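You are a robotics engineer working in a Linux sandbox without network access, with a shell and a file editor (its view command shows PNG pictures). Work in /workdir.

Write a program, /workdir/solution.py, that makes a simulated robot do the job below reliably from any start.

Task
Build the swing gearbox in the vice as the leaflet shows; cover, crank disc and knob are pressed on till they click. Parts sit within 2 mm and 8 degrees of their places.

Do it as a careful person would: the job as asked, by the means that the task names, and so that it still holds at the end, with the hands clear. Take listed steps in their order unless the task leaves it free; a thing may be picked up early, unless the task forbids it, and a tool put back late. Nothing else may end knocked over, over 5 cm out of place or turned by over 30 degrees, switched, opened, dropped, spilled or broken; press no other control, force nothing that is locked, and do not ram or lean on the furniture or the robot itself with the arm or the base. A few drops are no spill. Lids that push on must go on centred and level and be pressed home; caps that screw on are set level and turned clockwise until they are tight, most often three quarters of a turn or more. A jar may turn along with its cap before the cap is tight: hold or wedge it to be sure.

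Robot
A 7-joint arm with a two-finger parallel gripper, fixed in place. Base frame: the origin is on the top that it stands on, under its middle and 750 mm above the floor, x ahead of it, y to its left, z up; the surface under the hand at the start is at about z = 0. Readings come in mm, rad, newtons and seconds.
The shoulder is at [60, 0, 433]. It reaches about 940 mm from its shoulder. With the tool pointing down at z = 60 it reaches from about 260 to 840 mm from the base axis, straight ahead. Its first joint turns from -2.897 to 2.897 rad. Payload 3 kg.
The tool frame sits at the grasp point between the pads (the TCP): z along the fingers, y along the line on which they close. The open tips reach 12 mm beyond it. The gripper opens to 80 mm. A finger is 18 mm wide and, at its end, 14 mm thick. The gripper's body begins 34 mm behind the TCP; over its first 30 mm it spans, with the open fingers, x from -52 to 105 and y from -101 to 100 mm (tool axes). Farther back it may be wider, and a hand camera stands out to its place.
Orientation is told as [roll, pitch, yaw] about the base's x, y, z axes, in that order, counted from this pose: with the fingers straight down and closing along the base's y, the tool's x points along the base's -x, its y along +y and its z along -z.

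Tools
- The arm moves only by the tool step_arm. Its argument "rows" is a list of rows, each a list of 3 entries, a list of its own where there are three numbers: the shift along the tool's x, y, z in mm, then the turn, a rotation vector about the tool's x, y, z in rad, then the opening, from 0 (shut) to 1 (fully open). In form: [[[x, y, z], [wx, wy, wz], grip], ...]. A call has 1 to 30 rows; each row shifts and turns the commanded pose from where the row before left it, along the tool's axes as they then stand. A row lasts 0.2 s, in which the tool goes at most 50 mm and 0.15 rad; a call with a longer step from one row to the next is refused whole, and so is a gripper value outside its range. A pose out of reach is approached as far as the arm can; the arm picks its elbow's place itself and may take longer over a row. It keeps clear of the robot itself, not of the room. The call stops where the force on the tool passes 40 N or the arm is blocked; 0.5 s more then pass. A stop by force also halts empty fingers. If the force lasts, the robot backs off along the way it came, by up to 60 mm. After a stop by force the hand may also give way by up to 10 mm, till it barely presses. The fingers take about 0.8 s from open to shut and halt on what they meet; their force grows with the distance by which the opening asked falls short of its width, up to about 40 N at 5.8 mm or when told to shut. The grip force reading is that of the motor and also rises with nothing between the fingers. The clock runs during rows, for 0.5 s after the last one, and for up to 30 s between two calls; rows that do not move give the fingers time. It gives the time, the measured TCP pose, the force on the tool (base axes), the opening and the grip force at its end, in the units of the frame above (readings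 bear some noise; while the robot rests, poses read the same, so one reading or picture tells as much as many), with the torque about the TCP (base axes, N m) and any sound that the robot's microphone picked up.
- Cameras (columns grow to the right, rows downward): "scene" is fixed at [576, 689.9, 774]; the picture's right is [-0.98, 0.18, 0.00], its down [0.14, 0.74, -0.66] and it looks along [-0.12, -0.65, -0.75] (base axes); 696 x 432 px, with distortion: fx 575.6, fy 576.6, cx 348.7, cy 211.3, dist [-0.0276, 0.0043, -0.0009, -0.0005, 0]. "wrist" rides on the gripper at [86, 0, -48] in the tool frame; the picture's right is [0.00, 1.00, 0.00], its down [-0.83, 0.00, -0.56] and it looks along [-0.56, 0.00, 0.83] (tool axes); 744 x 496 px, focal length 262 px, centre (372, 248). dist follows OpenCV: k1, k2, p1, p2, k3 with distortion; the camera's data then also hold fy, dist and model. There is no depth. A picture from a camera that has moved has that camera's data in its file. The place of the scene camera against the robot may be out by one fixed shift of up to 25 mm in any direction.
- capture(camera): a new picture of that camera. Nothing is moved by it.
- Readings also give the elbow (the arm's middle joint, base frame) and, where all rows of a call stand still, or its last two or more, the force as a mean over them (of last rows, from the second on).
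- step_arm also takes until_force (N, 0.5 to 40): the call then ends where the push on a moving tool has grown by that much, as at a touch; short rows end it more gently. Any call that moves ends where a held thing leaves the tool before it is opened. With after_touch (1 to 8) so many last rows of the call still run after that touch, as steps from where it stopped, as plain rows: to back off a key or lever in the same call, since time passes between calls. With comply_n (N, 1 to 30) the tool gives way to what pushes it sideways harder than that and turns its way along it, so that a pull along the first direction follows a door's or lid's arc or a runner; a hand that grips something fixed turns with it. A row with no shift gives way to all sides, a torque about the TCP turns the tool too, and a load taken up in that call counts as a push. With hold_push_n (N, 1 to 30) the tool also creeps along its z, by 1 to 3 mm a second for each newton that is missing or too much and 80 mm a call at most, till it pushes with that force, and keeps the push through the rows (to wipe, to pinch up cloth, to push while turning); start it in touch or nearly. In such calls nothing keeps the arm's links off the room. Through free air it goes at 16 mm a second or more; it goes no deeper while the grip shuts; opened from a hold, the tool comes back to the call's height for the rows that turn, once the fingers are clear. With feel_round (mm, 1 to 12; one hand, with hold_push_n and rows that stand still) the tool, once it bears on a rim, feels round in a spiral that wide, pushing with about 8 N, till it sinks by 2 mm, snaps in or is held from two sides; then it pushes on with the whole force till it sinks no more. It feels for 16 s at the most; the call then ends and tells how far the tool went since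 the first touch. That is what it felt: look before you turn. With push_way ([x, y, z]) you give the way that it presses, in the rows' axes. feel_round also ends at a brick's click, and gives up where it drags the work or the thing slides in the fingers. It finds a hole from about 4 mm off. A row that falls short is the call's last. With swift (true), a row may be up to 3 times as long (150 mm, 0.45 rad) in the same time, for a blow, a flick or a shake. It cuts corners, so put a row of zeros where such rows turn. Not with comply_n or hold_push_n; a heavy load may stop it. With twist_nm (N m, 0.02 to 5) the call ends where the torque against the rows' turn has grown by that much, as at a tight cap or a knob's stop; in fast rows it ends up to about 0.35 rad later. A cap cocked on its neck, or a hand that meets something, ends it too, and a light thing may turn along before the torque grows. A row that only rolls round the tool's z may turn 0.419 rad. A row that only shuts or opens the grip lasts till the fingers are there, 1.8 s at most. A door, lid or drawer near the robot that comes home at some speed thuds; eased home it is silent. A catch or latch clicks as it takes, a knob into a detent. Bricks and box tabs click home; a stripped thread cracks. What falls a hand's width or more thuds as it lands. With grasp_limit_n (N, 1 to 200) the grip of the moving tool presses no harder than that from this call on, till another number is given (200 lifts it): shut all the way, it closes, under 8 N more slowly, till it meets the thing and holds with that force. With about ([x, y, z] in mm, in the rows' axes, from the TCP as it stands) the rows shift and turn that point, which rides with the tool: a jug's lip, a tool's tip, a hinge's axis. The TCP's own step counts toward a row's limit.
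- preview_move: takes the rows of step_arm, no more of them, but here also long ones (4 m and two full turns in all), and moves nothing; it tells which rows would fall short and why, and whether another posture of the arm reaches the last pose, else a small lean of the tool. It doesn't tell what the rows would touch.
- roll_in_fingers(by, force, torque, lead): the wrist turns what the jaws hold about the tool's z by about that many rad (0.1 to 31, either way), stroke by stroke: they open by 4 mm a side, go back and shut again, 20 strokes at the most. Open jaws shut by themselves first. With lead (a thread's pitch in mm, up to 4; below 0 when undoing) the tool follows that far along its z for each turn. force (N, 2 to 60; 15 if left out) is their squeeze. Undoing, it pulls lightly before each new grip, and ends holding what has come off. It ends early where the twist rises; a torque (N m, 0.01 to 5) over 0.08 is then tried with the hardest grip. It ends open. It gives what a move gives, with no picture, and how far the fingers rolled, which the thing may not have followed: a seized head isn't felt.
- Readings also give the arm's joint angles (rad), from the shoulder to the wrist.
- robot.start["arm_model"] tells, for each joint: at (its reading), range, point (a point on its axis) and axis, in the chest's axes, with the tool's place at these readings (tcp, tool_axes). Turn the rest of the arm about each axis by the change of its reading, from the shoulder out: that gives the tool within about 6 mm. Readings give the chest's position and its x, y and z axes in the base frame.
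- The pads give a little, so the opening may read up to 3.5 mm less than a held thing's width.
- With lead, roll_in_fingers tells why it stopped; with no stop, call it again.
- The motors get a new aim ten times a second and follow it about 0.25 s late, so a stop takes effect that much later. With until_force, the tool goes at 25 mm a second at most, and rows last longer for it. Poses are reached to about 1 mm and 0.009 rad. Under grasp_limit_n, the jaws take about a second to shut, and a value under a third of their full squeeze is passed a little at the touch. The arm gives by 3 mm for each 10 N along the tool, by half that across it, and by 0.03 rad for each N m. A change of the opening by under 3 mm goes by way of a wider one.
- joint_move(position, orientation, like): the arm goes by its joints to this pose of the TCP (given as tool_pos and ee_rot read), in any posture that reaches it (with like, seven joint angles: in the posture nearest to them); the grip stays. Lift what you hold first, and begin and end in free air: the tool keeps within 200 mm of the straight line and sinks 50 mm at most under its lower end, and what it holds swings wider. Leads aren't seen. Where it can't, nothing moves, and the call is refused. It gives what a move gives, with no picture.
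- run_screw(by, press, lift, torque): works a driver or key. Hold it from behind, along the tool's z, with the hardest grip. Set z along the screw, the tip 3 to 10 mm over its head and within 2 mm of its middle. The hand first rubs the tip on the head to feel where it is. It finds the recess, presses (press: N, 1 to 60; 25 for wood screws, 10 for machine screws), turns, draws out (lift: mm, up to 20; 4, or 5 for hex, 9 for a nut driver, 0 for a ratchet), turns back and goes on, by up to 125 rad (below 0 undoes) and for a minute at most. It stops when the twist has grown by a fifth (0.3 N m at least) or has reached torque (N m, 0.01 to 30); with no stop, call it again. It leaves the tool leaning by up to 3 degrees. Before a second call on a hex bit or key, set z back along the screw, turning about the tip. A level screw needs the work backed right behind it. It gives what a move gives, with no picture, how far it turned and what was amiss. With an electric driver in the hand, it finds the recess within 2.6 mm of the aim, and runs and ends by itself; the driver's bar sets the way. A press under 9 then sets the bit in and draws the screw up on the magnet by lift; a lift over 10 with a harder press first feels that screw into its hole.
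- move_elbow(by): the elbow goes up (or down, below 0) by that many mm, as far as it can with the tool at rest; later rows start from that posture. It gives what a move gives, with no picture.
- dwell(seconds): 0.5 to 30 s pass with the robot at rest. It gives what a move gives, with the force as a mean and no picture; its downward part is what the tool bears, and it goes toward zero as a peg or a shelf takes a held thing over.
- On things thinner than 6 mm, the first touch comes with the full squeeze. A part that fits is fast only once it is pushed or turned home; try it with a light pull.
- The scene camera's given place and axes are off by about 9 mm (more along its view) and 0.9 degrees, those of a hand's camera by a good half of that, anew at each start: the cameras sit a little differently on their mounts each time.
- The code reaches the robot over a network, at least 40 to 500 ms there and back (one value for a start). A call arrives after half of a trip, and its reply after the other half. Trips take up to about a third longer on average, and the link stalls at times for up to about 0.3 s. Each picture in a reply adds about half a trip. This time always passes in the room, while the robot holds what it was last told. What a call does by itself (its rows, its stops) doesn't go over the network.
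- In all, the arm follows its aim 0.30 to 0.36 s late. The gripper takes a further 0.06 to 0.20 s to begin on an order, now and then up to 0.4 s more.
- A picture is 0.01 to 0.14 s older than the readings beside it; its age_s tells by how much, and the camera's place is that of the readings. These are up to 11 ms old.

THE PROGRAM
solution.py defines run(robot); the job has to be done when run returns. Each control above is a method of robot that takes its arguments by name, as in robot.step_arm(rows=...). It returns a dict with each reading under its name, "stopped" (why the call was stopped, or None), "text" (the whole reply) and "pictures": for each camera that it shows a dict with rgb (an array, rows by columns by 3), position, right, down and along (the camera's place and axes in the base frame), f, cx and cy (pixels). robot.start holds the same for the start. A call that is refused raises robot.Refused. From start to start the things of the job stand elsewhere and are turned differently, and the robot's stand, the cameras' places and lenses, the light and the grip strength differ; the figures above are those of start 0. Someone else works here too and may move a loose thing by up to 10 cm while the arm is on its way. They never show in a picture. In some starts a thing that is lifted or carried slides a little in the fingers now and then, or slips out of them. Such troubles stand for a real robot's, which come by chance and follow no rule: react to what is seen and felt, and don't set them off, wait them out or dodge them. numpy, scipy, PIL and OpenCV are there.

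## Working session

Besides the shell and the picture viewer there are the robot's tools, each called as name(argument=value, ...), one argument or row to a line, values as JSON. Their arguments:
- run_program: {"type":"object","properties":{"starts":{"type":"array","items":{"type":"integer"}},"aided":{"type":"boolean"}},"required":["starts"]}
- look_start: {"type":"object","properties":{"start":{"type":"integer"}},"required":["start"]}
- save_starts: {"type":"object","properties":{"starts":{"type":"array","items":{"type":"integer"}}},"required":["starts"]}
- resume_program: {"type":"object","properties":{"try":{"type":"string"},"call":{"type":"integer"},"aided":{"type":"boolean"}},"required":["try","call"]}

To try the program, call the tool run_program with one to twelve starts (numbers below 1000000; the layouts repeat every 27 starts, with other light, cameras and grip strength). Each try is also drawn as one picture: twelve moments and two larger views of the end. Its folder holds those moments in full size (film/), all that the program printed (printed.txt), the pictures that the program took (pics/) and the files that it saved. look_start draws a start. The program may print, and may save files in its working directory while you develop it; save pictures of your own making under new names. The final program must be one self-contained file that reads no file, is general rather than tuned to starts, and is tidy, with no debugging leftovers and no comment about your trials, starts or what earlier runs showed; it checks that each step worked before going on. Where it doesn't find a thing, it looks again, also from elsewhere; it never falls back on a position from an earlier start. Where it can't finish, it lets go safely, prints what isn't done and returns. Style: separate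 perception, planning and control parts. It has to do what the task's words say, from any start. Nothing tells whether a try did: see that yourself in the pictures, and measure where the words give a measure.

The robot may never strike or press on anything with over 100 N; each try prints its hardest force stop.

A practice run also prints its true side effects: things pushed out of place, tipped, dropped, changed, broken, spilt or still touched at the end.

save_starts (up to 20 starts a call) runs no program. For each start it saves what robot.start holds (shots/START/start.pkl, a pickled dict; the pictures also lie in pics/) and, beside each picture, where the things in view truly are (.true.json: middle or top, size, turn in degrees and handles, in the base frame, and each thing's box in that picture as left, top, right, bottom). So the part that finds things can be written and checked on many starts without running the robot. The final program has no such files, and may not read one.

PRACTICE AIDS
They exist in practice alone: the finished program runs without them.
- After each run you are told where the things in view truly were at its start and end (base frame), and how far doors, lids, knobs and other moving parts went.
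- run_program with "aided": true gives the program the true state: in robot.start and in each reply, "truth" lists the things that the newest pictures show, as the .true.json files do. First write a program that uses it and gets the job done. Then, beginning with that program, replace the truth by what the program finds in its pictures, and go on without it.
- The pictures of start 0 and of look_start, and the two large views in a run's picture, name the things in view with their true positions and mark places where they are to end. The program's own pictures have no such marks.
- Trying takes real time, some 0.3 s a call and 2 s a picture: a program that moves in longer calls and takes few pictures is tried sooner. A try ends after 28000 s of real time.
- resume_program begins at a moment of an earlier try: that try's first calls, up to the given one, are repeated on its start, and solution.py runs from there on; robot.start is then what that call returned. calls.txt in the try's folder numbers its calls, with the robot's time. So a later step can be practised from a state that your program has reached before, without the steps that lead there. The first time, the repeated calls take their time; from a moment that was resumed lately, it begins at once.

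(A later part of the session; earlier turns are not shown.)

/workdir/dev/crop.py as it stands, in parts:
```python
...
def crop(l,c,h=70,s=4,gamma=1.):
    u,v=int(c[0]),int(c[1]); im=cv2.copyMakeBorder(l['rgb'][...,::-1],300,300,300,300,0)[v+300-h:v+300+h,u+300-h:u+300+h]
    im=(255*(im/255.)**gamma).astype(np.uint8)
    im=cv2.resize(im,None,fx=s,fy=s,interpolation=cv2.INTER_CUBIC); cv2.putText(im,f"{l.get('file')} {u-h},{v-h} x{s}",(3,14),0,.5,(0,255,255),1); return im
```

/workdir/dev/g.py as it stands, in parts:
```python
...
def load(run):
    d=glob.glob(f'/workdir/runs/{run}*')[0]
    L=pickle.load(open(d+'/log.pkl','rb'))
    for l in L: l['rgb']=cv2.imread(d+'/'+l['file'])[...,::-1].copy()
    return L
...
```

View /tmp/e177.png

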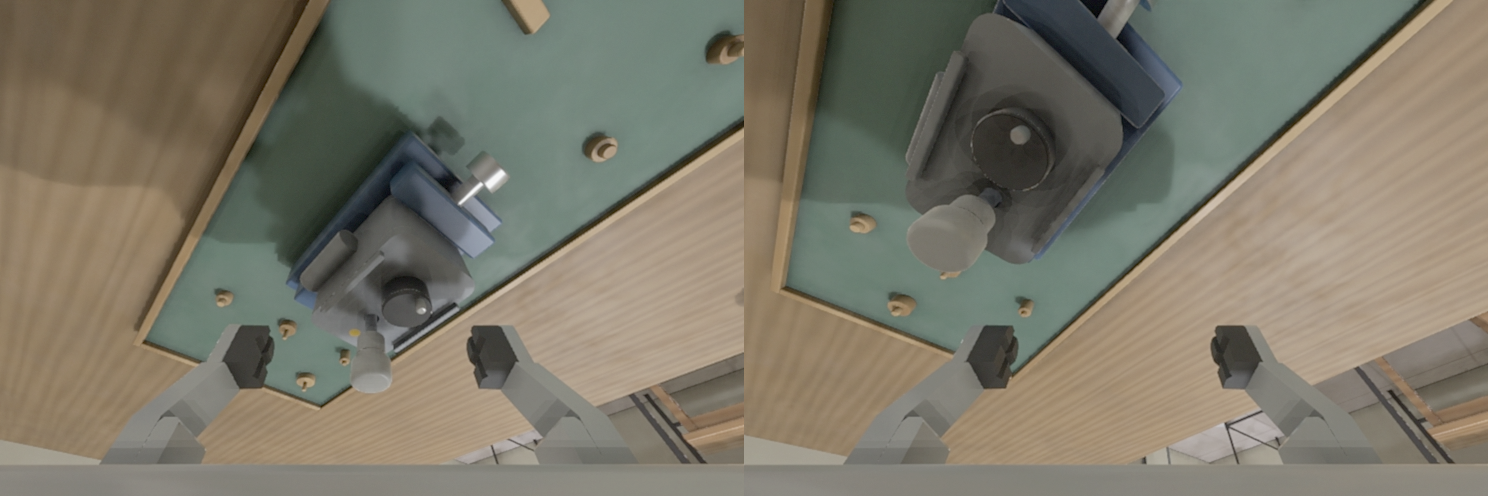

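run_program(
  starts=[184,185,186,187,188,189,190,191,192,193,194,195],
)

```text
start 184: the program ran to its end; ended at 343 s after 226 calls; force stops 0; side effects: none; picture: runs/061_start184/film.png
truly, at the start (base frame, mm): thrust washer middle [385.0, -88.0, 20.0], turned -45.0 degrees; crank gear middle [490.0, 64.0, 21.0], turned 139.0 degrees; clutch shaft middle [428.0, -46.0, 42.0], turned -45.0 degrees; worm wheel middle [396.0, 7.0, 20.0], turned -45.0 degrees; clutch spring middle [467.0, -7.0, 20.0], turned -45.0 degrees; gearbox cover middle [636.0, -205.0, 21.0], turned -45.0 degrees; crank disc middle [513.0, -306.0, 8.0], turned 93.0 degrees; pull knob middle [571.0, -250.0, 19.0], turned 40.0 degrees; gearbox housing middle [511.0, -136.0, 35.0], turned -45.0 degrees
truly, at the end (base frame, mm): clutch shaft middle [496.0, -122.0, 60.0], turned -45.0 degrees; gearbox cover middle [505.0, -131.0, 67.0], turned -45.0 degrees; crank disc middle [513.0, -139.0, 76.0], turned -45.0 degrees; pull knob middle [496.0, -122.0, 90.0], turned 35.0 degrees; gearbox housing middle [511.0, -136.0, 35.0], turned -45.0 degrees; gearbox tray middle [506.0, -131.0, 11.0], turned -45.0 degrees; gearbox leaflet middle [615.0, 132.0, 133.0], turned -44.0 degrees
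The gearbox is built.

start 185: the program ran to its end; ended at 432 s after 248 calls; force stops 0; side effects: none; picture: runs/061_start185/film.png
truly, at the start (base frame, mm): thrust washer middle [385.0, 160.0, 20.0], turned 0.0 degrees; crank gear middle [431.0, 134.0, 31.0], turned 6.0 degrees; clutch shaft middle [385.0, 220.0, 42.0], turned 0.0 degrees; worm wheel middle [325.0, 235.0, 20.0], turned 0.0 degrees; clutch spring middle [385.0, 275.0, 20.0], turned 0.0 degrees; gearbox cover middle [645.0, 255.0, 21.0], turned 0.0 degrees; crank disc middle [732.0, 257.0, 8.0], turned -51.0 degrees; pull knob middle [436.0, 364.0, 11.0], turned -92.0 degrees; gearbox housing middle [508.0, 215.0, 35.0], turned 0.0 degrees; gearbox tray middle [500.0, 215.0, 11.0], turned 0.0 degrees; gearbox leaflet middle [489.0, 493.0, 133.0], turned 1.0 degrees
truly, at the end (base frame, mm): clutch shaft middle [488.0, 215.0, 60.0], turned 0.0 degrees; gearbox cover middle [500.0, 215.0, 67.0], turned 0.0 degrees; crank disc middle [511.0, 215.0, 76.0], turned -1.0 degrees; pull knob middle [488.0, 215.0, 90.0], turned -92.0 degrees; gearbox housing middle [508.0, 215.0, 35.0], turned 0.0 degrees; gearbox tray middle [500.0, 215.0, 11.0], turned 0.0 degrees; gearbox leaflet middle [489.0, 493.0, 133.0], turned 1.0 degrees
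The gearbox is built.

start 186: the program ran to its end; ended at 504 s after 274 calls; force stops 0; side effects: none; picture: runs/061_start186/film.png
truly, at the start (base frame, mm): thrust washer middle [335.0, 210.0, 20.0], turned 0.0 degrees; crank gear middle [525.0, 387.0, 26.0], turned 31.0 degrees; clutch shaft middle [335.0, 270.0, 42.0], turned 0.0 degrees; worm wheel middle [275.0, 285.0, 20.0], turned 0.0 degrees; clutch spring middle [335.0, 325.0, 20.0], turned 0.0 degrees; gearbox cover middle [595.0, 305.0, 21.0], turned 0.0 degrees; crank disc middle [359.0, 424.0, 8.0], turned 175.0 degrees; pull knob middle [477.0, 131.0, 11.0], turned -87.0 degrees; gearbox housing middle [458.0, 265.0, 35.0], turned 0.0 degrees; gearbox leaflet middle [460.0, 561.0, 133.0], turned 0.0 degrees; gearbox tray middle [450.0, 265.0, 11.0], turned 0.0 degrees
truly, at the end (base frame, mm): clutch shaft middle [437.0, 265.0, 60.0], turned 0.0 degrees; gearbox cover middle [450.0, 265.0, 67.0], turned 0.0 degrees; crank disc middle [461.0, 265.0, 76.0], turned 1.0 degrees; pull knob middle [437.0, 265.0, 90.0], turned -91.0 degrees; gearbox housing middle [458.0, 265.0, 35.0], turned 0.0 degrees; gearbox tray middle [450.0, 265.0, 11.0], turned 0.0 degrees; gearbox leaflet middle [460.0, 561.0, 133.0], turned 0.0 degrees
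The gearbox is built.

start 187: the program ran to its end; ended at 556 s after 298 calls; force stops 0; side effects: none; picture: runs/061_start187/film.png
truly, at the start (base frame, mm): thrust washer middle [583.0, 286.0, 20.0], turned -135.0 degrees; crank gear middle [586.0, 419.0, 11.0], turned 35.0 degrees; clutch shaft middle [626.0, 244.0, 42.0], turned -135.0 degrees; worm wheel middle [679.0, 276.0, 20.0], turned -135.0 degrees; clutch spring middle [665.0, 205.0, 20.0], turned -135.0 degrees; gearbox cover middle [467.0, 35.0, 21.0], turned -135.0 degrees; crank disc middle [617.0, 109.0, 21.0], turned -22.0 degrees; pull knob middle [530.0, 236.0, 19.0], turned 67.0 degrees; gearbox leaflet middle [718.0, -72.0, 133.0], turned -137.0 degrees; gearbox housing middle [535.0, 160.0, 35.0], turned -135.0 degrees; gearbox tray middle [541.0, 166.0, 11.0], turned -135.0 degrees; blue work shorts middle [272.0, -209.0, 29.0], its own corners (two of the hem, then the upper outer ends) [[216.0, -217.0, 2.0], [291.0, -278.0, 1.0], [291.0, -285.0, 35.0], [211.0, -271.0, 1.0]], the middle of its top edge [343.0, -263.0, 55.0], 24% lying open
truly, at the end (base frame, mm): clutch shaft middle [548.0, 174.0, 60.0], turned -135.0 degrees; gearbox cover middle [540.0, 165.0, 67.0], turned -135.0 degrees; crank disc middle [532.0, 157.0, 76.0], turned -136.0 degrees; pull knob middle [548.0, 174.0, 90.0], turned 6.0 degrees; gearbox housing middle [534.0, 159.0, 35.0], turned -135.0 degrees; gearbox tray middle [541.0, 166.0, 11.0], turned -135.0 degrees; gearbox leaflet middle [718.0, -72.0, 133.0], turned -137.0 degrees
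The gearbox is built.

start 188: the program ran to its end; ended at 516 s after 283 calls; force stops 0; side effects: none; picture: runs/061_start188/film.png
truly, at the start (base frame, mm): thrust washer middle [385.0, -88.0, 20.0], turned -45.0 degrees; crank gear middle [537.0, 10.0, 26.0], turned 43.0 degrees; clutch shaft middle [428.0, -46.0, 42.0], turned -45.0 degrees; worm wheel middle [396.0, 7.0, 20.0], turned -45.0 degrees; clutch spring middle [467.0, -7.0, 20.0], turned -45.0 degrees; gearbox cover middle [636.0, -205.0, 21.0], turned -45.0 degrees; crank disc middle [338.0, -148.0, 8.0], turned 161.0 degrees; pull knob middle [559.0, -284.0, 19.0], turned -176.0 degrees; gearbox housing middle [511.0, -136.0, 35.0], turned -45.0 degrees; gearbox tray middle [506.0, -131.0, 11.0], turned -45.0 degrees; gearbox leaflet middle [752.0, 27.0, 133.0], turned -38.0 degrees
truly, at the end (base frame, mm): clutch shaft middle [497.0, -122.0, 60.0], turned -45.0 degrees; gearbox cover middle [506.0, -131.0, 67.0], turned -45.0 degrees; crank disc middle [513.0, -139.0, 76.0], turned -44.0 degrees; pull knob middle [497.0, -122.0, 90.0], turned -177.0 degrees; gearbox housing middle [511.0, -136.0, 35.0], turned -45.0 degrees; gearbox tray middle [506.0, -131.0, 11.0], turned -45.0 degrees; gearbox leaflet middle [752.0, 27.0, 133.0], turned -38.0 degrees
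crank disc: the held thing left the tool.
The gearbox is built.

start 189: the program ran to its end; ended at 353 s after 221 calls; force stops 0; side effects: none; picture: runs/061_start189/film.png
truly, at the start (base frame, mm): thrust washer middle [583.0, 286.0, 20.0], turned -135.0 degrees; crank gear middle [351.0, 190.0, 21.0], turned -141.0 degrees; clutch shaft middle [626.0, 244.0, 42.0], turned -135.0 degrees; worm wheel middle [679.0, 276.0, 20.0], turned -135.0 degrees; clutch spring middle [665.0, 205.0, 20.0], turned -135.0 degrees; gearbox cover middle [467.0, 35.0, 21.0], turned -135.0 degrees; crank disc middle [631.0, 165.0, 16.0], turned -175.0 degrees; pull knob middle [521.0, 326.0, 11.0], turned -154.0 degrees; gearbox housing middle [535.0, 160.0, 35.0], turned -135.0 degrees; gearbox tray middle [541.0, 166.0, 11.0], turned -135.0 degrees
truly, at the end (base frame, mm): clutch shaft middle [548.0, 174.0, 60.0], turned -135.0 degrees; gearbox cover middle [540.0, 165.0, 67.0], turned -135.0 degrees; crank disc middle [532.0, 157.0, 76.0], turned -134.0 degrees; pull knob middle [548.0, 174.0, 90.0], turned -152.0 degrees; gearbox housing middle [534.0, 159.0, 35.0], turned -135.0 degrees; gearbox tray middle [541.0, 166.0, 11.0], turned -135.0 degrees; gearbox leaflet middle [657.0, -90.0, 133.0], turned -127.0 degrees
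The gearbox is built.

start 190: the program ran to its end; ended at 541 s after 284 calls; force stops 0; side effects: none; picture: runs/061_start190/film.png
truly, at the start (base frame, mm): thrust washer middle [385.0, 160.0, 20.0], turned 0.0 degrees; crank gear middle [579.0, 79.0, 21.0], turned 89.0 degrees; clutch shaft middle [385.0, 220.0, 42.0], turned 0.0 degrees; worm wheel middle [325.0, 235.0, 20.0], turned 0.0 degrees; clutch spring middle [385.0, 275.0, 20.0], turned 0.0 degrees; gearbox cover middle [645.0, 255.0, 21.0], turned 0.0 degrees; crank disc middle [708.0, 265.0, 19.0], turned -140.0 degrees; pull knob middle [700.0, 160.0, 19.0], turned 167.0 degrees
truly, at the end (base frame, mm): gearbox cover middle [500.0, 215.0, 67.0], turned 0.0 degrees; crank disc middle [511.0, 215.0, 76.0], turned -1.0 degrees; pull knob middle [487.0, 215.0, 90.0], turned 87.0 degrees; gearbox housing middle [508.0, 215.0, 35.0], turned 0.0 degrees; gearbox tray middle [500.0, 215.0, 11.0], turned 0.0 degrees; gearbox leaflet middle [598.0, 478.0, 133.0], turned 1.0 degrees
The gearbox is built.

start 191: the program ran to its end; ended at 625 s after 294 calls; force stops 0; side effects: none; picture: runs/061_start191/film.png
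truly, at the start (base frame, mm): thrust washer middle [583.0, 286.0, 20.0], turned -135.0 degrees; crank gear middle [658.0, 382.0, 27.0], turned 56.0 degrees; clutch shaft middle [626.0, 244.0, 42.0], turned -135.0 degrees; worm wheel middle [679.0, 276.0, 20.0], turned -135.0 degrees; clutch spring middle [665.0, 205.0, 20.0], turned -135.0 degrees; gearbox cover middle [467.0, 35.0, 21.0], turned -135.0 degrees; crank disc middle [332.0, 17.0, 8.0], turned 170.0 degrees; pull knob middle [562.0, 109.0, 19.0], turned -127.0 degrees; gearbox housing middle [535.0, 160.0, 35.0], turned -135.0 degrees; gearbox tray middle [541.0, 166.0, 11.0], turned -135.0 degrees; gearbox leaflet middle [698.0, -90.0, 133.0], turned -135.0 degrees; blue work shorts middle [272.0, -209.0, 29.0], its own corners (two of the hem, then the upper outer ends) [[216.0, -217.0, 2.0], [291.0, -278.0, 1.0], [291.0, -285.0, 35.0], [211.0, -271.0, 1.0]], the middle of its top edge [343.0, -264.0, 55.0], 24% lying open
truly, at the end (base frame, mm): gearbox cover middle [540.0, 165.0, 67.0], turned -134.0 degrees; crank disc middle [532.0, 158.0, 76.0], turned -134.0 degrees; pull knob middle [549.0, 174.0, 90.0], turned -74.0 degrees; gearbox housing middle [534.0, 159.0, 35.0], turned -135.0 degrees; gearbox tray middle [541.0, 166.0, 11.0], turned -135.0 degrees; gearbox leaflet middle [698.0, -90.0, 133.0], turned -135.0 degrees
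The gearbox is built.

start 192: the program ran to its end; ended at 500 s after 271 calls; force stops 0; side effects: none; picture: runs/061_start192/film.png
truly, at the start (base frame, mm): thrust washer middle [548.0, 251.0, 20.0], turned -135.0 degrees; crank gear middle [733.0, 182.0, 21.0], turned -94.0 degrees; clutch shaft middle [590.0, 208.0, 42.0], turned -135.0 degrees; worm wheel middle [644.0, 240.0, 20.0], turned -135.0 degrees; clutch spring middle [629.0, 170.0, 20.0], turned -135.0 degrees; gearbox cover middle [431.0, 0.0, 21.0], turned -135.0 degrees; crank disc middle [423.0, 211.0, 8.0], turned 119.0 degrees; pull knob middle [627.0, 97.0, 11.0], turned 161.0 degrees; gearbox housing middle [500.0, 125.0, 35.0], turned -135.0 degrees; gearbox tray middle [506.0, 131.0, 11.0], turned -135.0 degrees
truly, at the end (base frame, mm): clutch shaft middle [515.0, 140.0, 60.0], turned -136.0 degrees; gearbox cover middle [506.0, 131.0, 67.0], turned -135.0 degrees; crank disc middle [498.0, 123.0, 76.0], turned -134.0 degrees; pull knob middle [515.0, 140.0, 90.0], turned 66.0 degrees; gearbox housing middle [500.0, 125.0, 35.0], turned -135.0 degrees; gearbox tray middle [506.0, 131.0, 11.0], turned -135.0 degrees; gearbox leaflet middle [699.0, -66.0, 133.0], turned -139.0 degrees
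The gearbox is built.

start 193: the program ran to its end; ended at 484 s after 238 calls; force stops 0; side effects: none; picture: runs/061_start193/film.png
truly, at the start (base frame, mm): thrust washer middle [385.0, 160.0, 20.0], turned 0.0 degrees; crank gear middle [619.0, 336.0, 26.0], turned 33.0 degrees; clutch shaft middle [385.0, 220.0, 42.0], turned 0.0 degrees; worm wheel middle [325.0, 235.0, 20.0], turned 0.0 degrees; clutch spring middle [385.0, 275.0, 20.0], turned 0.0 degrees; gearbox cover middle [645.0, 255.0, 21.0], turned 0.0 degrees; crank disc middle [709.0, 305.0, 21.0], turned -68.0 degrees; pull knob middle [679.0, 100.0, 11.0], turned 131.0 degrees; gearbox housing middle [508.0, 215.0, 35.0], turned 0.0 degrees; gearbox tray middle [500.0, 215.0, 11.0], turned 0.0 degrees; gearbox leaflet middle [558.0, 502.0, 133.0], turned -8.0 degrees
truly, at the end (base frame, mm): clutch shaft middle [487.0, 215.0, 60.0], turned 0.0 degrees; gearbox cover middle [500.0, 215.0, 67.0], turned 0.0 degrees; crank disc middle [511.0, 215.0, 76.0], turned 1.0 degrees; pull knob middle [487.0, 215.0, 90.0], turned 131.0 degrees; gearbox housing middle [508.0, 215.0, 35.0], turned 0.0 degrees; gearbox tray middle [500.0, 215.0, 11.0], turned 0.0 degrees; gearbox leaflet middle [558.0, 502.0, 133.0], turned -8.0 degrees
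The gearbox is built.

start 194: the program ran to its end; ended at 428 s after 268 calls; force stops 0; side effects: none; picture: runs/061_start194/film.png
truly, at the start (base frame, mm): thrust washer middle [583.0, 286.0, 20.0], turned -135.0 degrees; crank gear middle [445.0, 238.0, 21.0], turned -170.0 degrees; clutch shaft middle [626.0, 244.0, 42.0], turned -135.0 degrees; worm wheel middle [679.0, 276.0, 20.0], turned -135.0 degrees; clutch spring middle [665.0, 205.0, 20.0], turned -135.0 degrees; gearbox cover middle [467.0, 35.0, 21.0], turned -135.0 degrees; crank disc middle [667.0, 100.0, 6.0], turned 50.0 degrees; pull knob middle [533.0, 332.0, 11.0], turned -47.0 degrees; blue work shorts middle [272.0, -209.0, 29.0], its own corners (two of the hem, then the upper outer ends) [[216.0, -217.0, 2.0], [291.0, -278.0, 1.0], [291.0, -285.0, 35.0], [211.0, -271.0, 1.0]], the middle of its top edge [343.0, -264.0, 55.0], 24% lying open; gearbox leaflet middle [723.0, -85.0, 133.0], turned -134.0 degrees; gearbox housing middle [535.0, 160.0, 35.0], turned -135.0 degrees; gearbox tray middle [541.0, 166.0, 11.0], turned -135.0 degrees
truly, at the end (base frame, mm): clutch shaft middle [550.0, 176.0, 60.0], turned -135.0 degrees; gearbox cover middle [541.0, 166.0, 67.0], turned -135.0 degrees; crank disc middle [533.0, 158.0, 76.0], turned -134.0 degrees; pull knob middle [550.0, 176.0, 90.0], turned -44.0 degrees; gearbox housing middle [536.0, 160.0, 35.0], turned -135.0 degrees; gearbox tray middle [541.0, 166.0, 11.0], turned -135.0 degrees; gearbox leaflet middle [723.0, -85.0, 133.0], turned -134.0 degrees
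The gearbox is built.

start 195: the program ran to its end; ended at 535 s after 287 calls; force stops 0; side effects: none; picture: runs/061_start195/film.png
truly, at the start (base frame, mm): thrust washer middle [335.0, 210.0, 20.0], turned 0.0 degrees; crank gear middle [283.0, 346.0, 31.0], turned -36.0 degrees; clutch shaft middle [335.0, 270.0, 42.0], turned 0.0 degrees; worm wheel middle [275.0, 285.0, 20.0], turned 0.0 degrees; clutch spring middle [335.0, 325.0, 20.0], turned 0.0 degrees; gearbox cover middle [595.0, 305.0, 21.0], turned 0.0 degrees; crank disc middle [720.0, 193.0, 8.0], turned -112.0 degrees; pull knob middle [536.0, 414.0, 11.0], turned -45.0 degrees; gearbox housing middle [458.0, 265.0, 35.0], turned 0.0 degrees; gearbox leaflet middle [385.0, 565.0, 133.0], turned -5.0 degrees; gearbox tray middle [450.0, 265.0, 11.0], turned 0.0 degrees
truly, at the end (base frame, mm): clutch shaft middle [437.0, 264.0, 60.0], turned -14.0 degrees; gearbox cover middle [450.0, 265.0, 67.0], turned 0.0 degrees; crank disc middle [461.0, 265.0, 76.0], turned -4.0 degrees; pull knob middle [437.0, 264.0, 90.0], turned -45.0 degrees; gearbox housing middle [458.0, 265.0, 35.0], turned 0.0 degrees; gearbox tray middle [450.0, 265.0, 11.0], turned 0.0 degrees; gearbox leaflet middle [385.0, 565.0, 133.0], turned -5.0 degrees
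clutch shaft: it slipped out of the fingers.
clutch shaft: stopped in row 1: the held thing left the tool.
The gearbox is built.
```

```bash
cd /workdir && sed -n 1,200p src/10_models.py; cat runs/061_start195/calls.txt | awk 'NR>60 && NR<175' | tr '\n' ';' | cut -c1-3500
```

```text
# ======================================================================================
# Models: the sizes of the workplace, the parts and the hand
# ======================================================================================

# How the parts' materials look in the shade and in full light: redness, blueness and
# brightness (see View.tones), and the spread of the first two.
MATERIALS = {
    'black': ((0.05, -0.15, 2.8, 0.11), (-0.02, 0.04, 4.6, 0.02)),
    'white': ((0.0, -0.15, 3.8, 0.08), (-0.01, 0.0, 5.45, 0.02)),
    'cream': ((0.06, -0.22, 4.0, 0.075), (0.01, -0.06, 5.4, 0.02)),
    'steel': ((0.03, -0.15, 4.0, 0.08), (0.0, -0.02, 5.3, 0.03)),
    'polished': ((0.03, -0.15, 4.0, 0.08), (0.0, -0.02, 5.3, 0.03)),
    'grey': ((-0.02, -0.07, 3.9, 0.04), (-0.03, 0.03, 5.1, 0.02)),
    'brass': ((0.22, -0.82, 3.3, 0.15), (0.24, -0.6, 5.3, 0.11)),
    'red': ((0.85, -0.35, 3.0, 0.13), (0.65, -0.2, 4.7, 0.11)),
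    'yellow': ((0.3, -0.85, 4.2, 0.15), (0.1, -0.45, 5.2, 0.15)),
    'hole': ((0.0, -0.05, 2.2, 0.1), (0.0, 0.0, 3.0, 0.06)),
    'hollow': ((0.0, -0.08, 3.4, 0.06), (-0.02, -0.03, 4.6, 0.03)),
}
VIVID = ('brass', 'red', 'yellow')
FLOOR_TONES = (-0.22, -0.11, 4.5)
VICE_BLUENESS = 0.1
PALETTE = (None, *MATERIALS, 'bore', 'wood', 'green', 'blue', 'paper')


def walls(outer, inner, zs, colour):
    """Four boxes that fill the space between two rectangles of these half sizes."""
    return [side for s in (1, -1) for side in (
        box((s * inner[0], s * outer[0]), (-inner[1], inner[1]), zs, colour),
        box((-inner[0], inner[0]), (s * inner[1], s * outer[1]), zs, colour))]


def peg(at, radius, height, pin_radius, pin_top):
    return [cylinder(radius, (8, height), 'wood', at),
            cylinder(pin_radius, (height, pin_top), 'wood', at)]


# The tray's frame lies on the table under its middle: x towards the vice's handle, y towards
# the leaflet. The vice has a frame of its own, which nearly matches the tray's.
TRAY_FLOOR = 8.0
TRAY_INSIDE = (214, 94)
TRAY = Shape(
    [box((-220, 220), (-100, 100), (0, TRAY_FLOOR - 0.1), 'wood'),
     box((-214, 214), (-94, 94), (4, TRAY_FLOOR), 'green'),
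     *walls((220, 100), TRAY_INSIDE, (4, 13), 'wood'),
     *peg((-115, -55), 5, 18, 2, 21), *peg((-115, 5), 7, 14, 2, 21),
     *peg((-115, 60), 6, 14, 3, 20), *peg((-175, 20), 7, 16, 2.5, 22),
     *peg((-175, -48), 10, 14, 2.5, 22), *peg((120, -50), 7, 14, 3.5, 19),
     *peg((175, -50), 6, 14, 2.5, 20),
     box((119, 129), (22, 58), (8, 16), 'wood'), box((161, 171), (22, 58), (8, 16), 'wood')],
    [box((-214, 214), (-94, 94), (12.7, 12.7), None)], outlined=0)
VICE = Shape(
    [box((-59.5, 59.5), (-35.7, 35.7), (10, 27.2), 'blue'),
     box((36, 52), (-30, 30), (28, 42), 'blue'), box((-52, -36), (-30, 30), (28, 42), 'blue'),
     box((52, 66), (-4, 4), (31, 39), 'steel'), box((66, 76), (-9, 9), (26, 44), 'steel'),
     box((-31, 7), (25, 40), (37, 55), 'grey'), box((-36, 36), (-25, 25), (28, 32), 'grey', 7),
     *walls((36, 25), (33, 22), (32, 62), 'grey'),
     cylinder(2.5, (32, 44), 'grey', (11, 0)), cylinder(2, (32, 39.5), 'grey', (-13, 0))],
    [box((-36.1, 36.1), (-25.1, 25.1), (61.7, 61.7), None, 8),
     box((-33, 33), (-22, 22), (61.7, 61.7), None, 5)], outlined=1)
ROOM = Shape([box((-900, 900), (-360, 440), (-100, 0), 'wood'),      # table
              box((-900, 900), (440, 600), (0, 1200), None),         # wall
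              box((-900, 900), (70, 440), (612, 1200), None)])       # shelves
STAND = Shape([cylinder(125, (0, 66), None), box((-205, 155), (-130, 235), (66, 104), None),
               cylinder(100, (104, 330), None)])                     # in the base frame
LEAFLET = Shape([box((-225, 225), (0, 300), (-30, 0), 'paper')])
LUMP = Shape([cylinder(25, (0, 25), None)])                          # a thing that was only felt
LEAFLET_SLOPE = 62
HEAP_HEIGHT = 60


@dataclass(frozen=True, eq=False)
class Part:
    """A part. Its frame is at the middle of its foot, with z along its bore."""
    name: str
    shape: Shape
    rack: tuple            # its place on the tray's pegs
    seat: tuple            # its place in the finished gearbox, in the vice's frame
    entries: tuple         # heights in the vice's frame at which it meets its pins or shafts
    width: float           # its width between the fingers that fit it
    tips: float            # height of the fingertips over its foot for fitting it
    let_go: float = None   # height at which it is left to slide home, if the hand can't follow
    clicks: bool = False
    keyed: bool = False    # its turn about z matters
    flat_sided: bool = False
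    reversible: bool = False
    lean: float = 0.0      # lean of the hand that keeps a finger off the housing's wall
    squeeze: float = 40.0
    least_credit: float = -2.1      # for being seen on its seat; the empty seat earns less

    @property
    def hover(self):
        """The height in the vice's frame at which it is brought over its seat."""
        return max(self.entries[0] + 12, 74)

    @property
    def lowest(self):
        """The height in the vice's frame down to which the hand takes it."""
        return self.let_go or self.seat[2]

    @cached_property
    def core(self):
        """The solids that are of its main material."""
        solids = self.shape.solids
        return Shape([solid for solid in solids if solid.colour == solids[0].colour])


WASHER = Part(
    'thrust washer',
    Shape([cylinder(7.7, (0, 3), 'brass')], [spot(3.6, 0, 'bore'), spot(3.6, 3, 'bore')]),
    rack=(-115, -55, 18), seat=(11, 0, 32), entries=(44.5,), width=16, tips=0,
    let_go=42.4, reversible=True, lean=5)
GEAR = Part(
    'crank gear',
    Shape([cylinder(18.2, (0, 6), 'cream'), cylinder(6.4, (6, 26.5), 'cream'),
           cylinder(4, (26.5, 39.6), 'steel')], [spot(2.9, 0, 'bore')]),
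    rack=(-175, -48, 14), seat=(11, 0, 35), entries=(44.5,), width=8, tips=28.5)
SHAFT = Part(
    'clutch shaft',
    Shape([cylinder(5.8, (0, 10), 'black'), cylinder(3, (10, 54.6), 'polished')]),
    rack=(-115, 5, 14), seat=(-13, 0, 32), entries=(39.5,), width=6, tips=40, least_credit=-0.8)
WHEEL = Part(
    'worm wheel',
    Shape([cylinder(15.3, (0, 8), 'red')], [spot(3.2, 0, 'bore'), spot(3.2, 8, 'bore')]),
    rack=(-175, 20, 16), seat=(-13, 0, 42), entries=(88,), width=30, tips=1,
    let_go=63.5, reversible=True)
SPRING = Part(
    'clutch spring',
    Shape([cylinder(5.3, (0, 10.7), 'steel')], [spot(3.9, 0, 'hollow'), spot(3.9, 10.7, 'hollow')]),
    rack=(-115, 60, 14), seat=(-13, 0, 50), entries=(88,), width=11.5, tips=3,
    let_go=61.5, reversible=True, squeeze=20)
COVER = Part(
    'gearbox cover',
    Shape([box((-36, 36), (-25, 25), (0, 5), 'grey', 8),
           box((-20, 20), (22, 25), (5, 9), 'grey'), box((-20, 20), (-25, -22), (5, 9), 'grey')],
          [spot(3.7, 5, 'bore', (-13, 0)), spot(4.9, 5, 'bore', (11, 0)),
           spot(3, 5, 'yellow', (-27, 0))]),
    rack=(145, 40, 16), seat=(0, 0, 62), entries=(88, 76), width=50, tips=1,
    clicks=True, keyed=True, flat_sided=True)
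DISC = Part(
    'crank disc',
    Shape([cylinder(10.8, (0, 10.5), 'black'), cylinder(1.75, (10.5, 15.8), 'steel', (7.6, 0))],
          [spot(4.3, 0, 'hole')]),
    rack=(120, -50, 14), seat=(11, 0, 68), entries=(76,), width=22, tips=4.8,
    clicks=True, keyed=True)
KNOB = Part(
    'pull knob',
    Shape([cylinder(6.4, (0, 9), 'white'), cylinder(8.5, (9, 12), 'white', foot_scale=0.77),
           cylinder(8.5, (12, 19.8), 'white')], [spot(4, 0, 'hollow')]),
    rack=(175, -50, 14), seat=(-13, 0, 79), entries=(88,), width=17, tips=8,
    clicks=True)
PARTS = (WASHER, GEAR, SHAFT, WHEEL, SPRING, COVER, DISC, KNOB)     # in the leaflet's order


def vice_with(parts):
    """One shape for the vice with these parts on their seats."""
    def seated(pieces, part):
        return [replace(piece, centre=tuple(np.add(piece.centre, part.seat))) for piece in pieces]

    solids = [solid for part in parts for solid in seated(part.shape.solids, part)]
    marks = seated(COVER.shape.marks, COVER) if COVER in parts else VICE.marks
    return Shape(solids + VICE.solids, marks, len(solids) + len(VICE.outlined))


# The hand, in the tool's frame, as stacks of cross-sections: (z, x from, x to, y from, y to).
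# A finger's y counts from its pad.
FULL_OPENING = 80.0
TIP = 12.3
FINGER = ((TIP, -5.5, 5.5, 0, 14.2), (11.1, -7.9, 7.9, 0, 14.2), (8.5, -9, 9, 0, 14.3),
          (-5.4, -9, 9, 0, 14.8), (-5.5, -9, 9, 7, 14.8), (-22, -10, 10, 14, 25),
          (-36, -10.5, 10.5, 0, 27))
HAND = (((-34, -19, 19, -101, 101), (-120, -28, 28, -104, 104), (-155, -34, 34, -108, 108)),
        ((-59, -53, -28, -50, 50), (-100, -53, -28, -50, 50)),
        ((-62, 98, 104, -16, 16), (-77, 75, 111, -16, 16), (-86, 70, 116, -16, 16),
         (-102, 30, 95, -16, 16)))
FINGERS_DOWN = turn(y=180)


def hand_sections(opening):
    """The corners of the cross-sections of both fingers, then those of the rest of the hand."""
    def corners(stack):
        return np.array([[(x0, y0, z), (x1, y0, z), (x1, y1, z), (x0, y1, z)]
                         for z, x0, x1, y0, y1 in stack], float)
    finger = corners(FINGER) + (0, opening / 2, 0)
    return [finger, finger * (1, -1, 1)] + [corners(stack) for stack in HAND]


def tool_turn(yaw, pitch=0.0):
    """A tool's turn. Yaw is where its camera faces; pitch swings the fingers that way."""
    return turn(z=yaw) @ turn(y=-pitch) @ FINGERS_DOWN


61 120.0 s step_arm;62 121.7 s joint_move;63 122.1 s capture;64 124.0 s joint_move;65 124.3 s capture;66 126.5 s joint_move;67 126.8 s capture;68 134.5 s step_arm;69 136.0 s joint_move;70 136.3 s capture;71 138.8 s step_arm;72 140.0 s joint_move;73 141.2 s joint_move;74 142.7 s step_arm;75 145.3 s step_arm;76 147.2 s joint_move;77 150.0 s joint_move;78 152.1 s joint_move;79 152.5 s capture;80 155.0 s step_arm;81 156.2 s joint_move;82 157.4 s joint_move;83 158.5 s joint_move;84 160.6 s step_arm;85 162.3 s step_arm;86 164.7 s step_arm;87 166.7 s step_arm;88 167.9 s joint_move;89 168.3 s capture;90 170.6 s joint_move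;91 170.9 s capture;92 175.3 s step_arm;93 178.4 s joint_move;94 178.8 s capture;95 181.2 s step_arm;96 182.4 s joint_move;97 184.0 s step_arm;98 186.3 s step_arm;99 187.5 s step_arm;100 189.9 s step_arm;101 192.0 s step_arm;102 195.1 s joint_move;103 198.0 s joint_move;104 198.4 s capture;105 201.8 s joint_move;106 202.2 s capture;107 205.8 s joint_move;108 206.1 s capture;109 208.8 s joint_move;110 209.1 s capture;111 211.6 s joint_move;112 212.0 s capture;113 216.0 s joint_move;114 216.3 s capture;115 218.6 s joint_move;116 218.9 s capture;117 223.4 s joint_move;118 226.2 s joint_move;119 229.0 s joint_move;120 231.9 s joint_move;121 232.2 s capture;122 234.1 s joint_move;123 234.5 s capture;124 239.2 s joint_move;125 243.2 s joint_move;126 243.6 s capture;127 250.5 s step_arm;128 254.9 s joint_move;129 258.9 s joint_move;130 259.2 s capture;131 261.6 s step_arm;132 262.9 s joint_move;133 264.2 s joint_move;134 265.9 s step_arm;135 268.3 s step_arm;136 269.8 s joint_move;137 271.3 s joint_move;138 272.5 s joint_move;139 272.8 s capture;140 275.5 s step_arm;141 276.6 s joint_move;142 277.8 s joint_move;143 279.0 s joint_move;144 280.9 s step_arm;145 282.6 s step_arm;146 285.0 s step_arm;147 287.0 s step_arm;148 288.3 s joint_move;149 288.6 s capture;150 291.3 s joint_move;151 291.7 s capture;152 296.1 s step_arm;153 300.5 s joint_move;154 304.6 s joint_move;155 304.9 s capture;156 307.4 s step_arm;157 308.5 s joint_move;158 310.3 s step_arm;159 312.6 s step_arm;160 315.4 s joint_move;161 317.9 s joint_move;162 319.2 s joint_move;163 319.6 s capture;164 321.4 s step_arm;165 322.5 s joint_move;166 323.7 s joint_move;167 325.5 s step_arm;168 327.1 s step_arm;169 329.5 s step_arm;170 331.3 s step_arm;171 332.5 s joint_move;172 332.9 s capture;173 335.0 s joint_move;174 335.4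 s capture;
```

View /workdir/runs/061_start195/film.png

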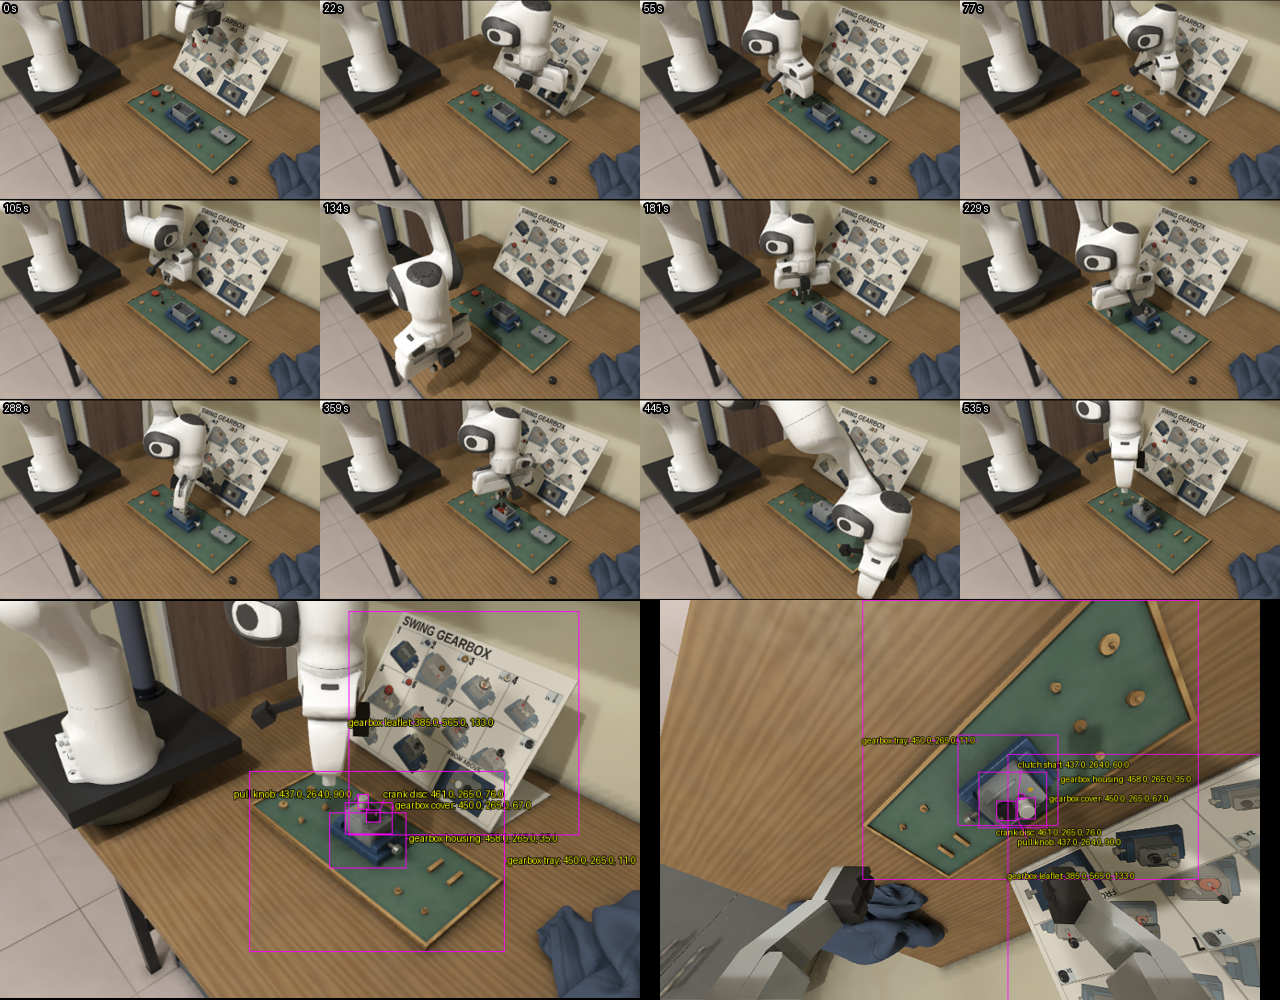

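```bash
cd /workdir && cat runs/061_start195/pics/$(ls runs/061_start195/pics | grep wrist.json | tail -1) | head -c 700; cat > /tmp/inner.py <<'E'
import sys,glob,json,numpy as np
from PIL import Image,ImageDraw
T={172:(450,265),173:(540,165),174:(450,265),175:(450,265),176:(450,265),177:(469,94),178:(506,-131),179:(450,265),180:(450,265),181:(450,265),182:(434,59),183:(506,131),
184:(505,-131),185:(500,215),186:(450,265),187:(540,165),188:(506,-131),189:(540,165),190:(500,215),191:(540,165),192:(506,131),193:(500,215),194:(541,166),195:(450,265)}
S=250
W=Image.new('RGB',(6*S,4*S))
for i,(s,xy) in enumerate(T.items()):
    d=glob.glob(f'runs/06[01]_start{s}')[0]
    best=[]
    for p in sorted(glob.glob(d+'/pics/*_wrist.png')):
        c=json.load(open(p[:-4]+'.json'))
        c=c.get('camera',c) if isinstance(c.get('camera'),dict) else c
        v=np.array([*xy,55.])-np.array(c['position'])
        z=v@np.array(c['along'])
        if z<40: continue
        u=c['cx']+c['f']*(v@np.array(c['right']))/z; w=c['cy']+c['f']*(v@np.array(c['down']))/z
        r=c['f']*48/z
        if not(r*.6<u<744-r*.6 and r*.6<w<470) or np.linalg.norm(v)>190: continue
        im=Image.open(p).convert('RGB').crop((int(u-r),int(w-r),int(u+r),int(w+r))).resize((S,S),Image.LANCZOS)
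        a=np.asarray(im).astype(float)[50:200,50:200]
        red=((a[...,0]>1.8*a[...,1])&(a[...,0]>1.8*a[...,2])&(a[...,0]>25)).mean()
        if red>0.08: best.append((im,p,-v[2]/np.linalg.norm(v)))
    im,p,_=max(best[-2:],key=lambda b:b[2])
    im=Image.fromarray(((np.asarray(im)/255.)**0.65*255).astype('uint8'))
    ImageDraw.Draw(im).text((4,4),f'{s} {p[-13:-10]}',fill=(255,255,0))
    W.paste(im,((i%6)*S,(i//6)*S))
W.save('/tmp/inner.png')
E
python3 /tmp/inner.py
```

```text
{"position": [457.6, 209.9, 149.0], "right": [-0.8632, 0.5049, 0.0016], "down": [0.418, 0.7129, 0.563], "along": [0.2831, 0.4867, -0.8264], "f": 262.1, "cx": 372.0, "cy": 248.0, "age_s": 0.069}
```

View /tmp/inner.png

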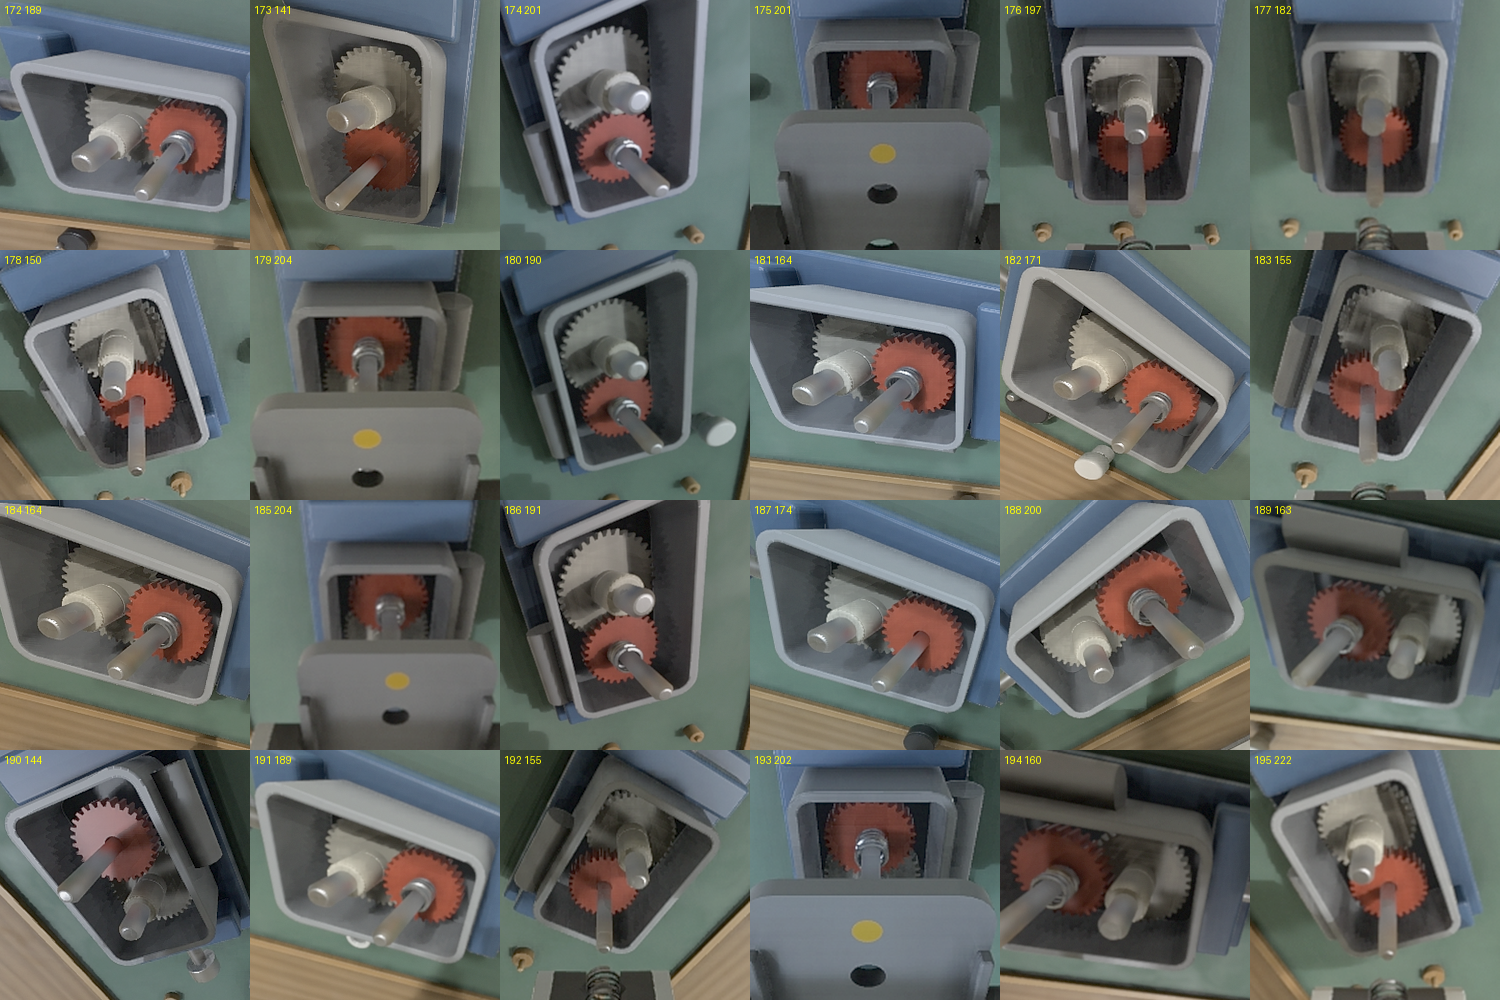

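View /workdir/runs/061_start188/film.png

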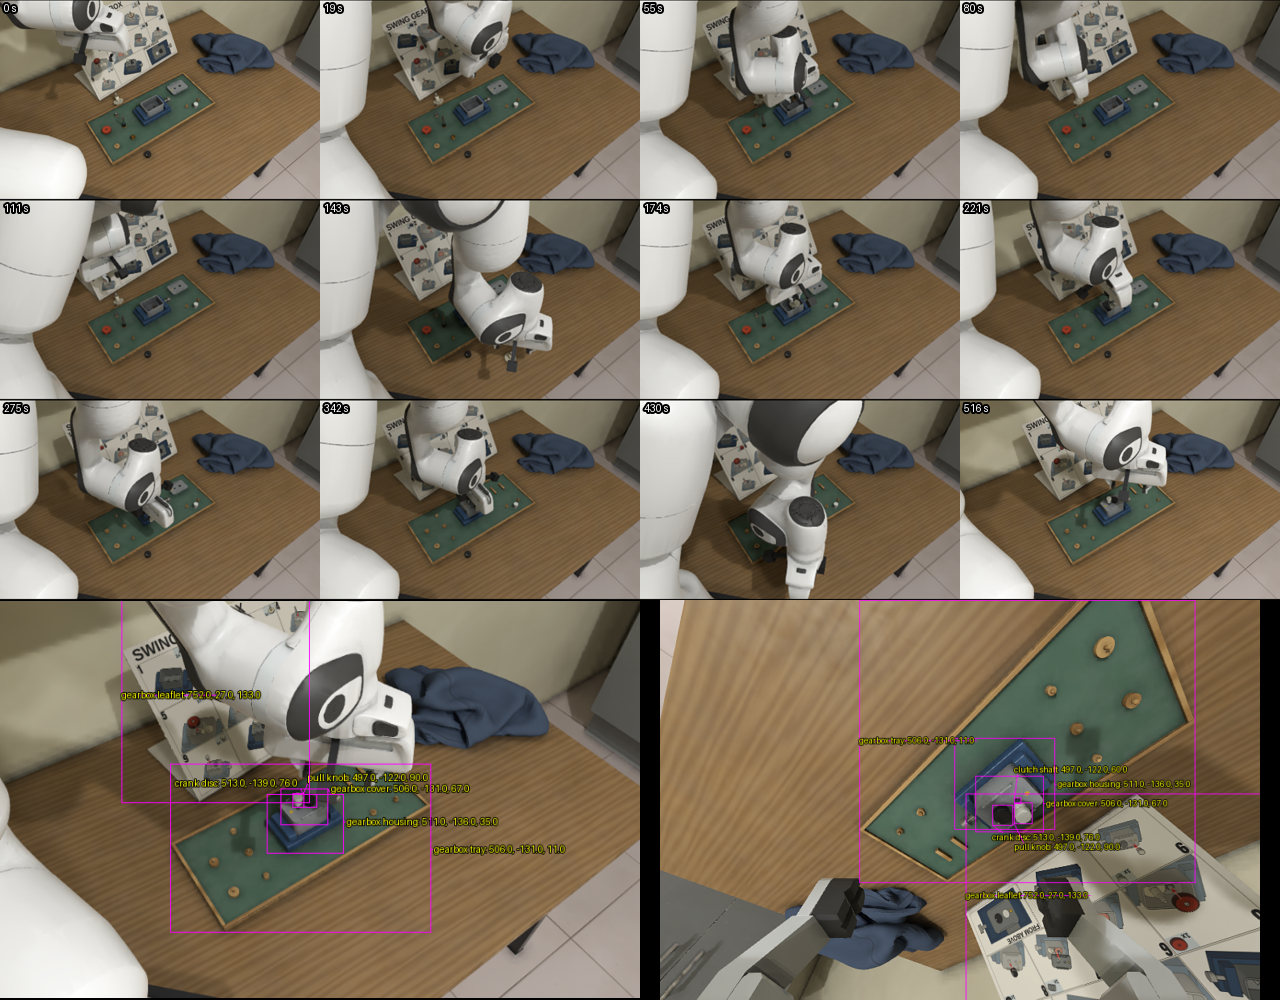

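```bash
cd /workdir && cmp solution.py runs/061_start195/solution.py && cmp solution.py runs/060_start172/solution.py && echo same; grep -n "^import\|^from" solution.py; grep -n -i "truth\|open(\|\.save\|imwrite\|note(\|start [0-9]\|trial\|debug\|TODO" solution.py; grep -n "print(" solution.py; head -22 solution.py; tail -32 solution.py; python3 -m pyflakes solution.py 2>&1 | head
```

```text
same
7:import itertools
8:from collections import Counter
9:from dataclasses import dataclass, replace
10:from functools import cached_property, reduce
12:import cv2
13:import numpy as np
14:from numpy.linalg import inv, norm
15:from scipy.ndimage import gaussian_filter
16:from scipy.optimize import least_squares
17:from scipy.spatial.transform import Rotation
1216:            """The stops from a cramped posture to the hub, the first of them found by trial."""
1756:                print(f'Looking again: {setback}.')
2032:                print(f'{part.name}: {setback}.')
2059:            print(f'Giving up: {setback}.')
2063:    print(f'Not fitted: {", ".join(missing)}.' if missing else 'The gearbox is built.')
"""Builds the swing gearbox in the vice, part by part, as the leaflet shows.

The file has six sections: geometry, models, perception, planning, control and the job.
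Lengths are in mm and angles in degrees, except joint angles (rad).
A pose is a 4 x 4 matrix, in the robot's base frame unless said otherwise.
"""
import itertools
from collections import Counter
from dataclasses import dataclass, replace
from functools import cached_property, reduce

import cv2
import numpy as np
from numpy.linalg import inv, norm
from scipy.ndimage import gaussian_filter
from scipy.optimize import least_squares
from scipy.spatial.transform import Rotation


class Setback(Exception):
    """A step did not work; the message says what was seen or felt."""

                print(f'{part.name}: {setback}.')
                if isinstance(setback, Pop):
                    place.unclick()
                setbacks[part] += 1
                if setbacks[part] == TRIES:
                    raise
                troubled = True

    def withdraw(self):
        """Leaves the hand empty and well above the work."""
        arm = self.arm
        try:
            self.clear_hand()
        except Setback:
            if self.part:
                arm.slide(shift(z=-arm.tool[2, 3]) @ arm.tool, touch=3)
                self.let_go(9)
            self.retreat()
        self.park()


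def run(robot):
    job = Job(robot)
    for step in (job.build, job.withdraw):
        try:
            step()
        except Setback as setback:
            print(f'Giving up: {setback}.')
        if not job.place:
            break
    missing = [part.name for part in PARTS[len(job.place.fitted) if job.place else 0:]]
    print(f'Not fitted: {", ".join(missing)}.' if missing else 'The gearbox is built.')
python3.13: No module named pyflakes
```

```bash
cd /workdir && cat > /tmp/inner2.py <<'E'
import sys,glob,json,numpy as np
from PIL import Image,ImageDraw
T={172:(450,265),173:(540,165),174:(450,265),175:(450,265),176:(450,265),177:(469,94),178:(506,-131),179:(450,265),180:(450,265),181:(450,265),182:(434,59),183:(506,131),
184:(505,-131),185:(500,215),186:(450,265),187:(540,165),188:(506,-131),189:(540,165),190:(500,215),191:(540,165),192:(506,131),193:(500,215),194:(541,166),195:(450,265)}
S=186
def crops(s,h):
    d=glob.glob(f'runs/06[01]_start{s}')[0]
    for p in sorted(glob.glob(d+'/pics/*_wrist.png')):
        c=json.load(open(p[:-4]+'.json'))
        v=np.array([*T[s],h])-np.array(c['position']); z=v@np.array(c['along'])
        if z<40: continue
        u=c['cx']+c['f']*(v@np.array(c['right']))/z; w=c['cy']+c['f']*(v@np.array(c['down']))/z
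        r=c['f']*44/z
        if not(r*.5<u<744-r*.5 and r*.3<w<470) or np.linalg.norm(v)>200: continue
        im=Image.open(p).convert('RGB').crop((int(u-r),int(w-r),int(u+r),int(w+r))).resize((S,S),Image.LANCZOS)
        yield im,p
def put(W,i,im,t):
    im=Image.fromarray(((np.asarray(im)/255.)**0.6*255).astype('uint8'))
    ImageDraw.Draw(im).text((4,4),t,fill=(255,255,0)); W.paste(im,((i%8)*S,(i//8)*S))
W=Image.new('RGB',(8*S,6*S))
for i,s in enumerate(T):
    best=[]
    for im,p in crops(s,38.):
        if not 24<int(p[-13:-10])<50: continue
        a=np.asarray(im).astype(float)[55:131,55:131]
        best.append((((a[...,0]>1.7*a[...,2])&(a[...,0]>a[...,1])&(a[...,0]>20)).mean(),p,im))
    _,p,im=max(best,key=lambda b:b[0]); put(W,i,im,f'{s} {p[-13:-10]}')
i=24
for s in (173,176,177,178,183,187,190,192,195):
    L=[]
    for im,p in crops(s,55.):
        a=np.asarray(im).astype(float)
        if ((a[...,0]>1.8*a[...,1])&(a[...,0]>1.6*a[...,2])&(a[...,0]>25)).mean()>0.008: L.append((im,p))
    for im,p in L[-2:]:
        put(W,i,im,f'{s} {p[-13:-10]}'); i+=1
W.save('/tmp/inner2.png')
E
python3 /tmp/inner2.py
```

```text
(no output)
```

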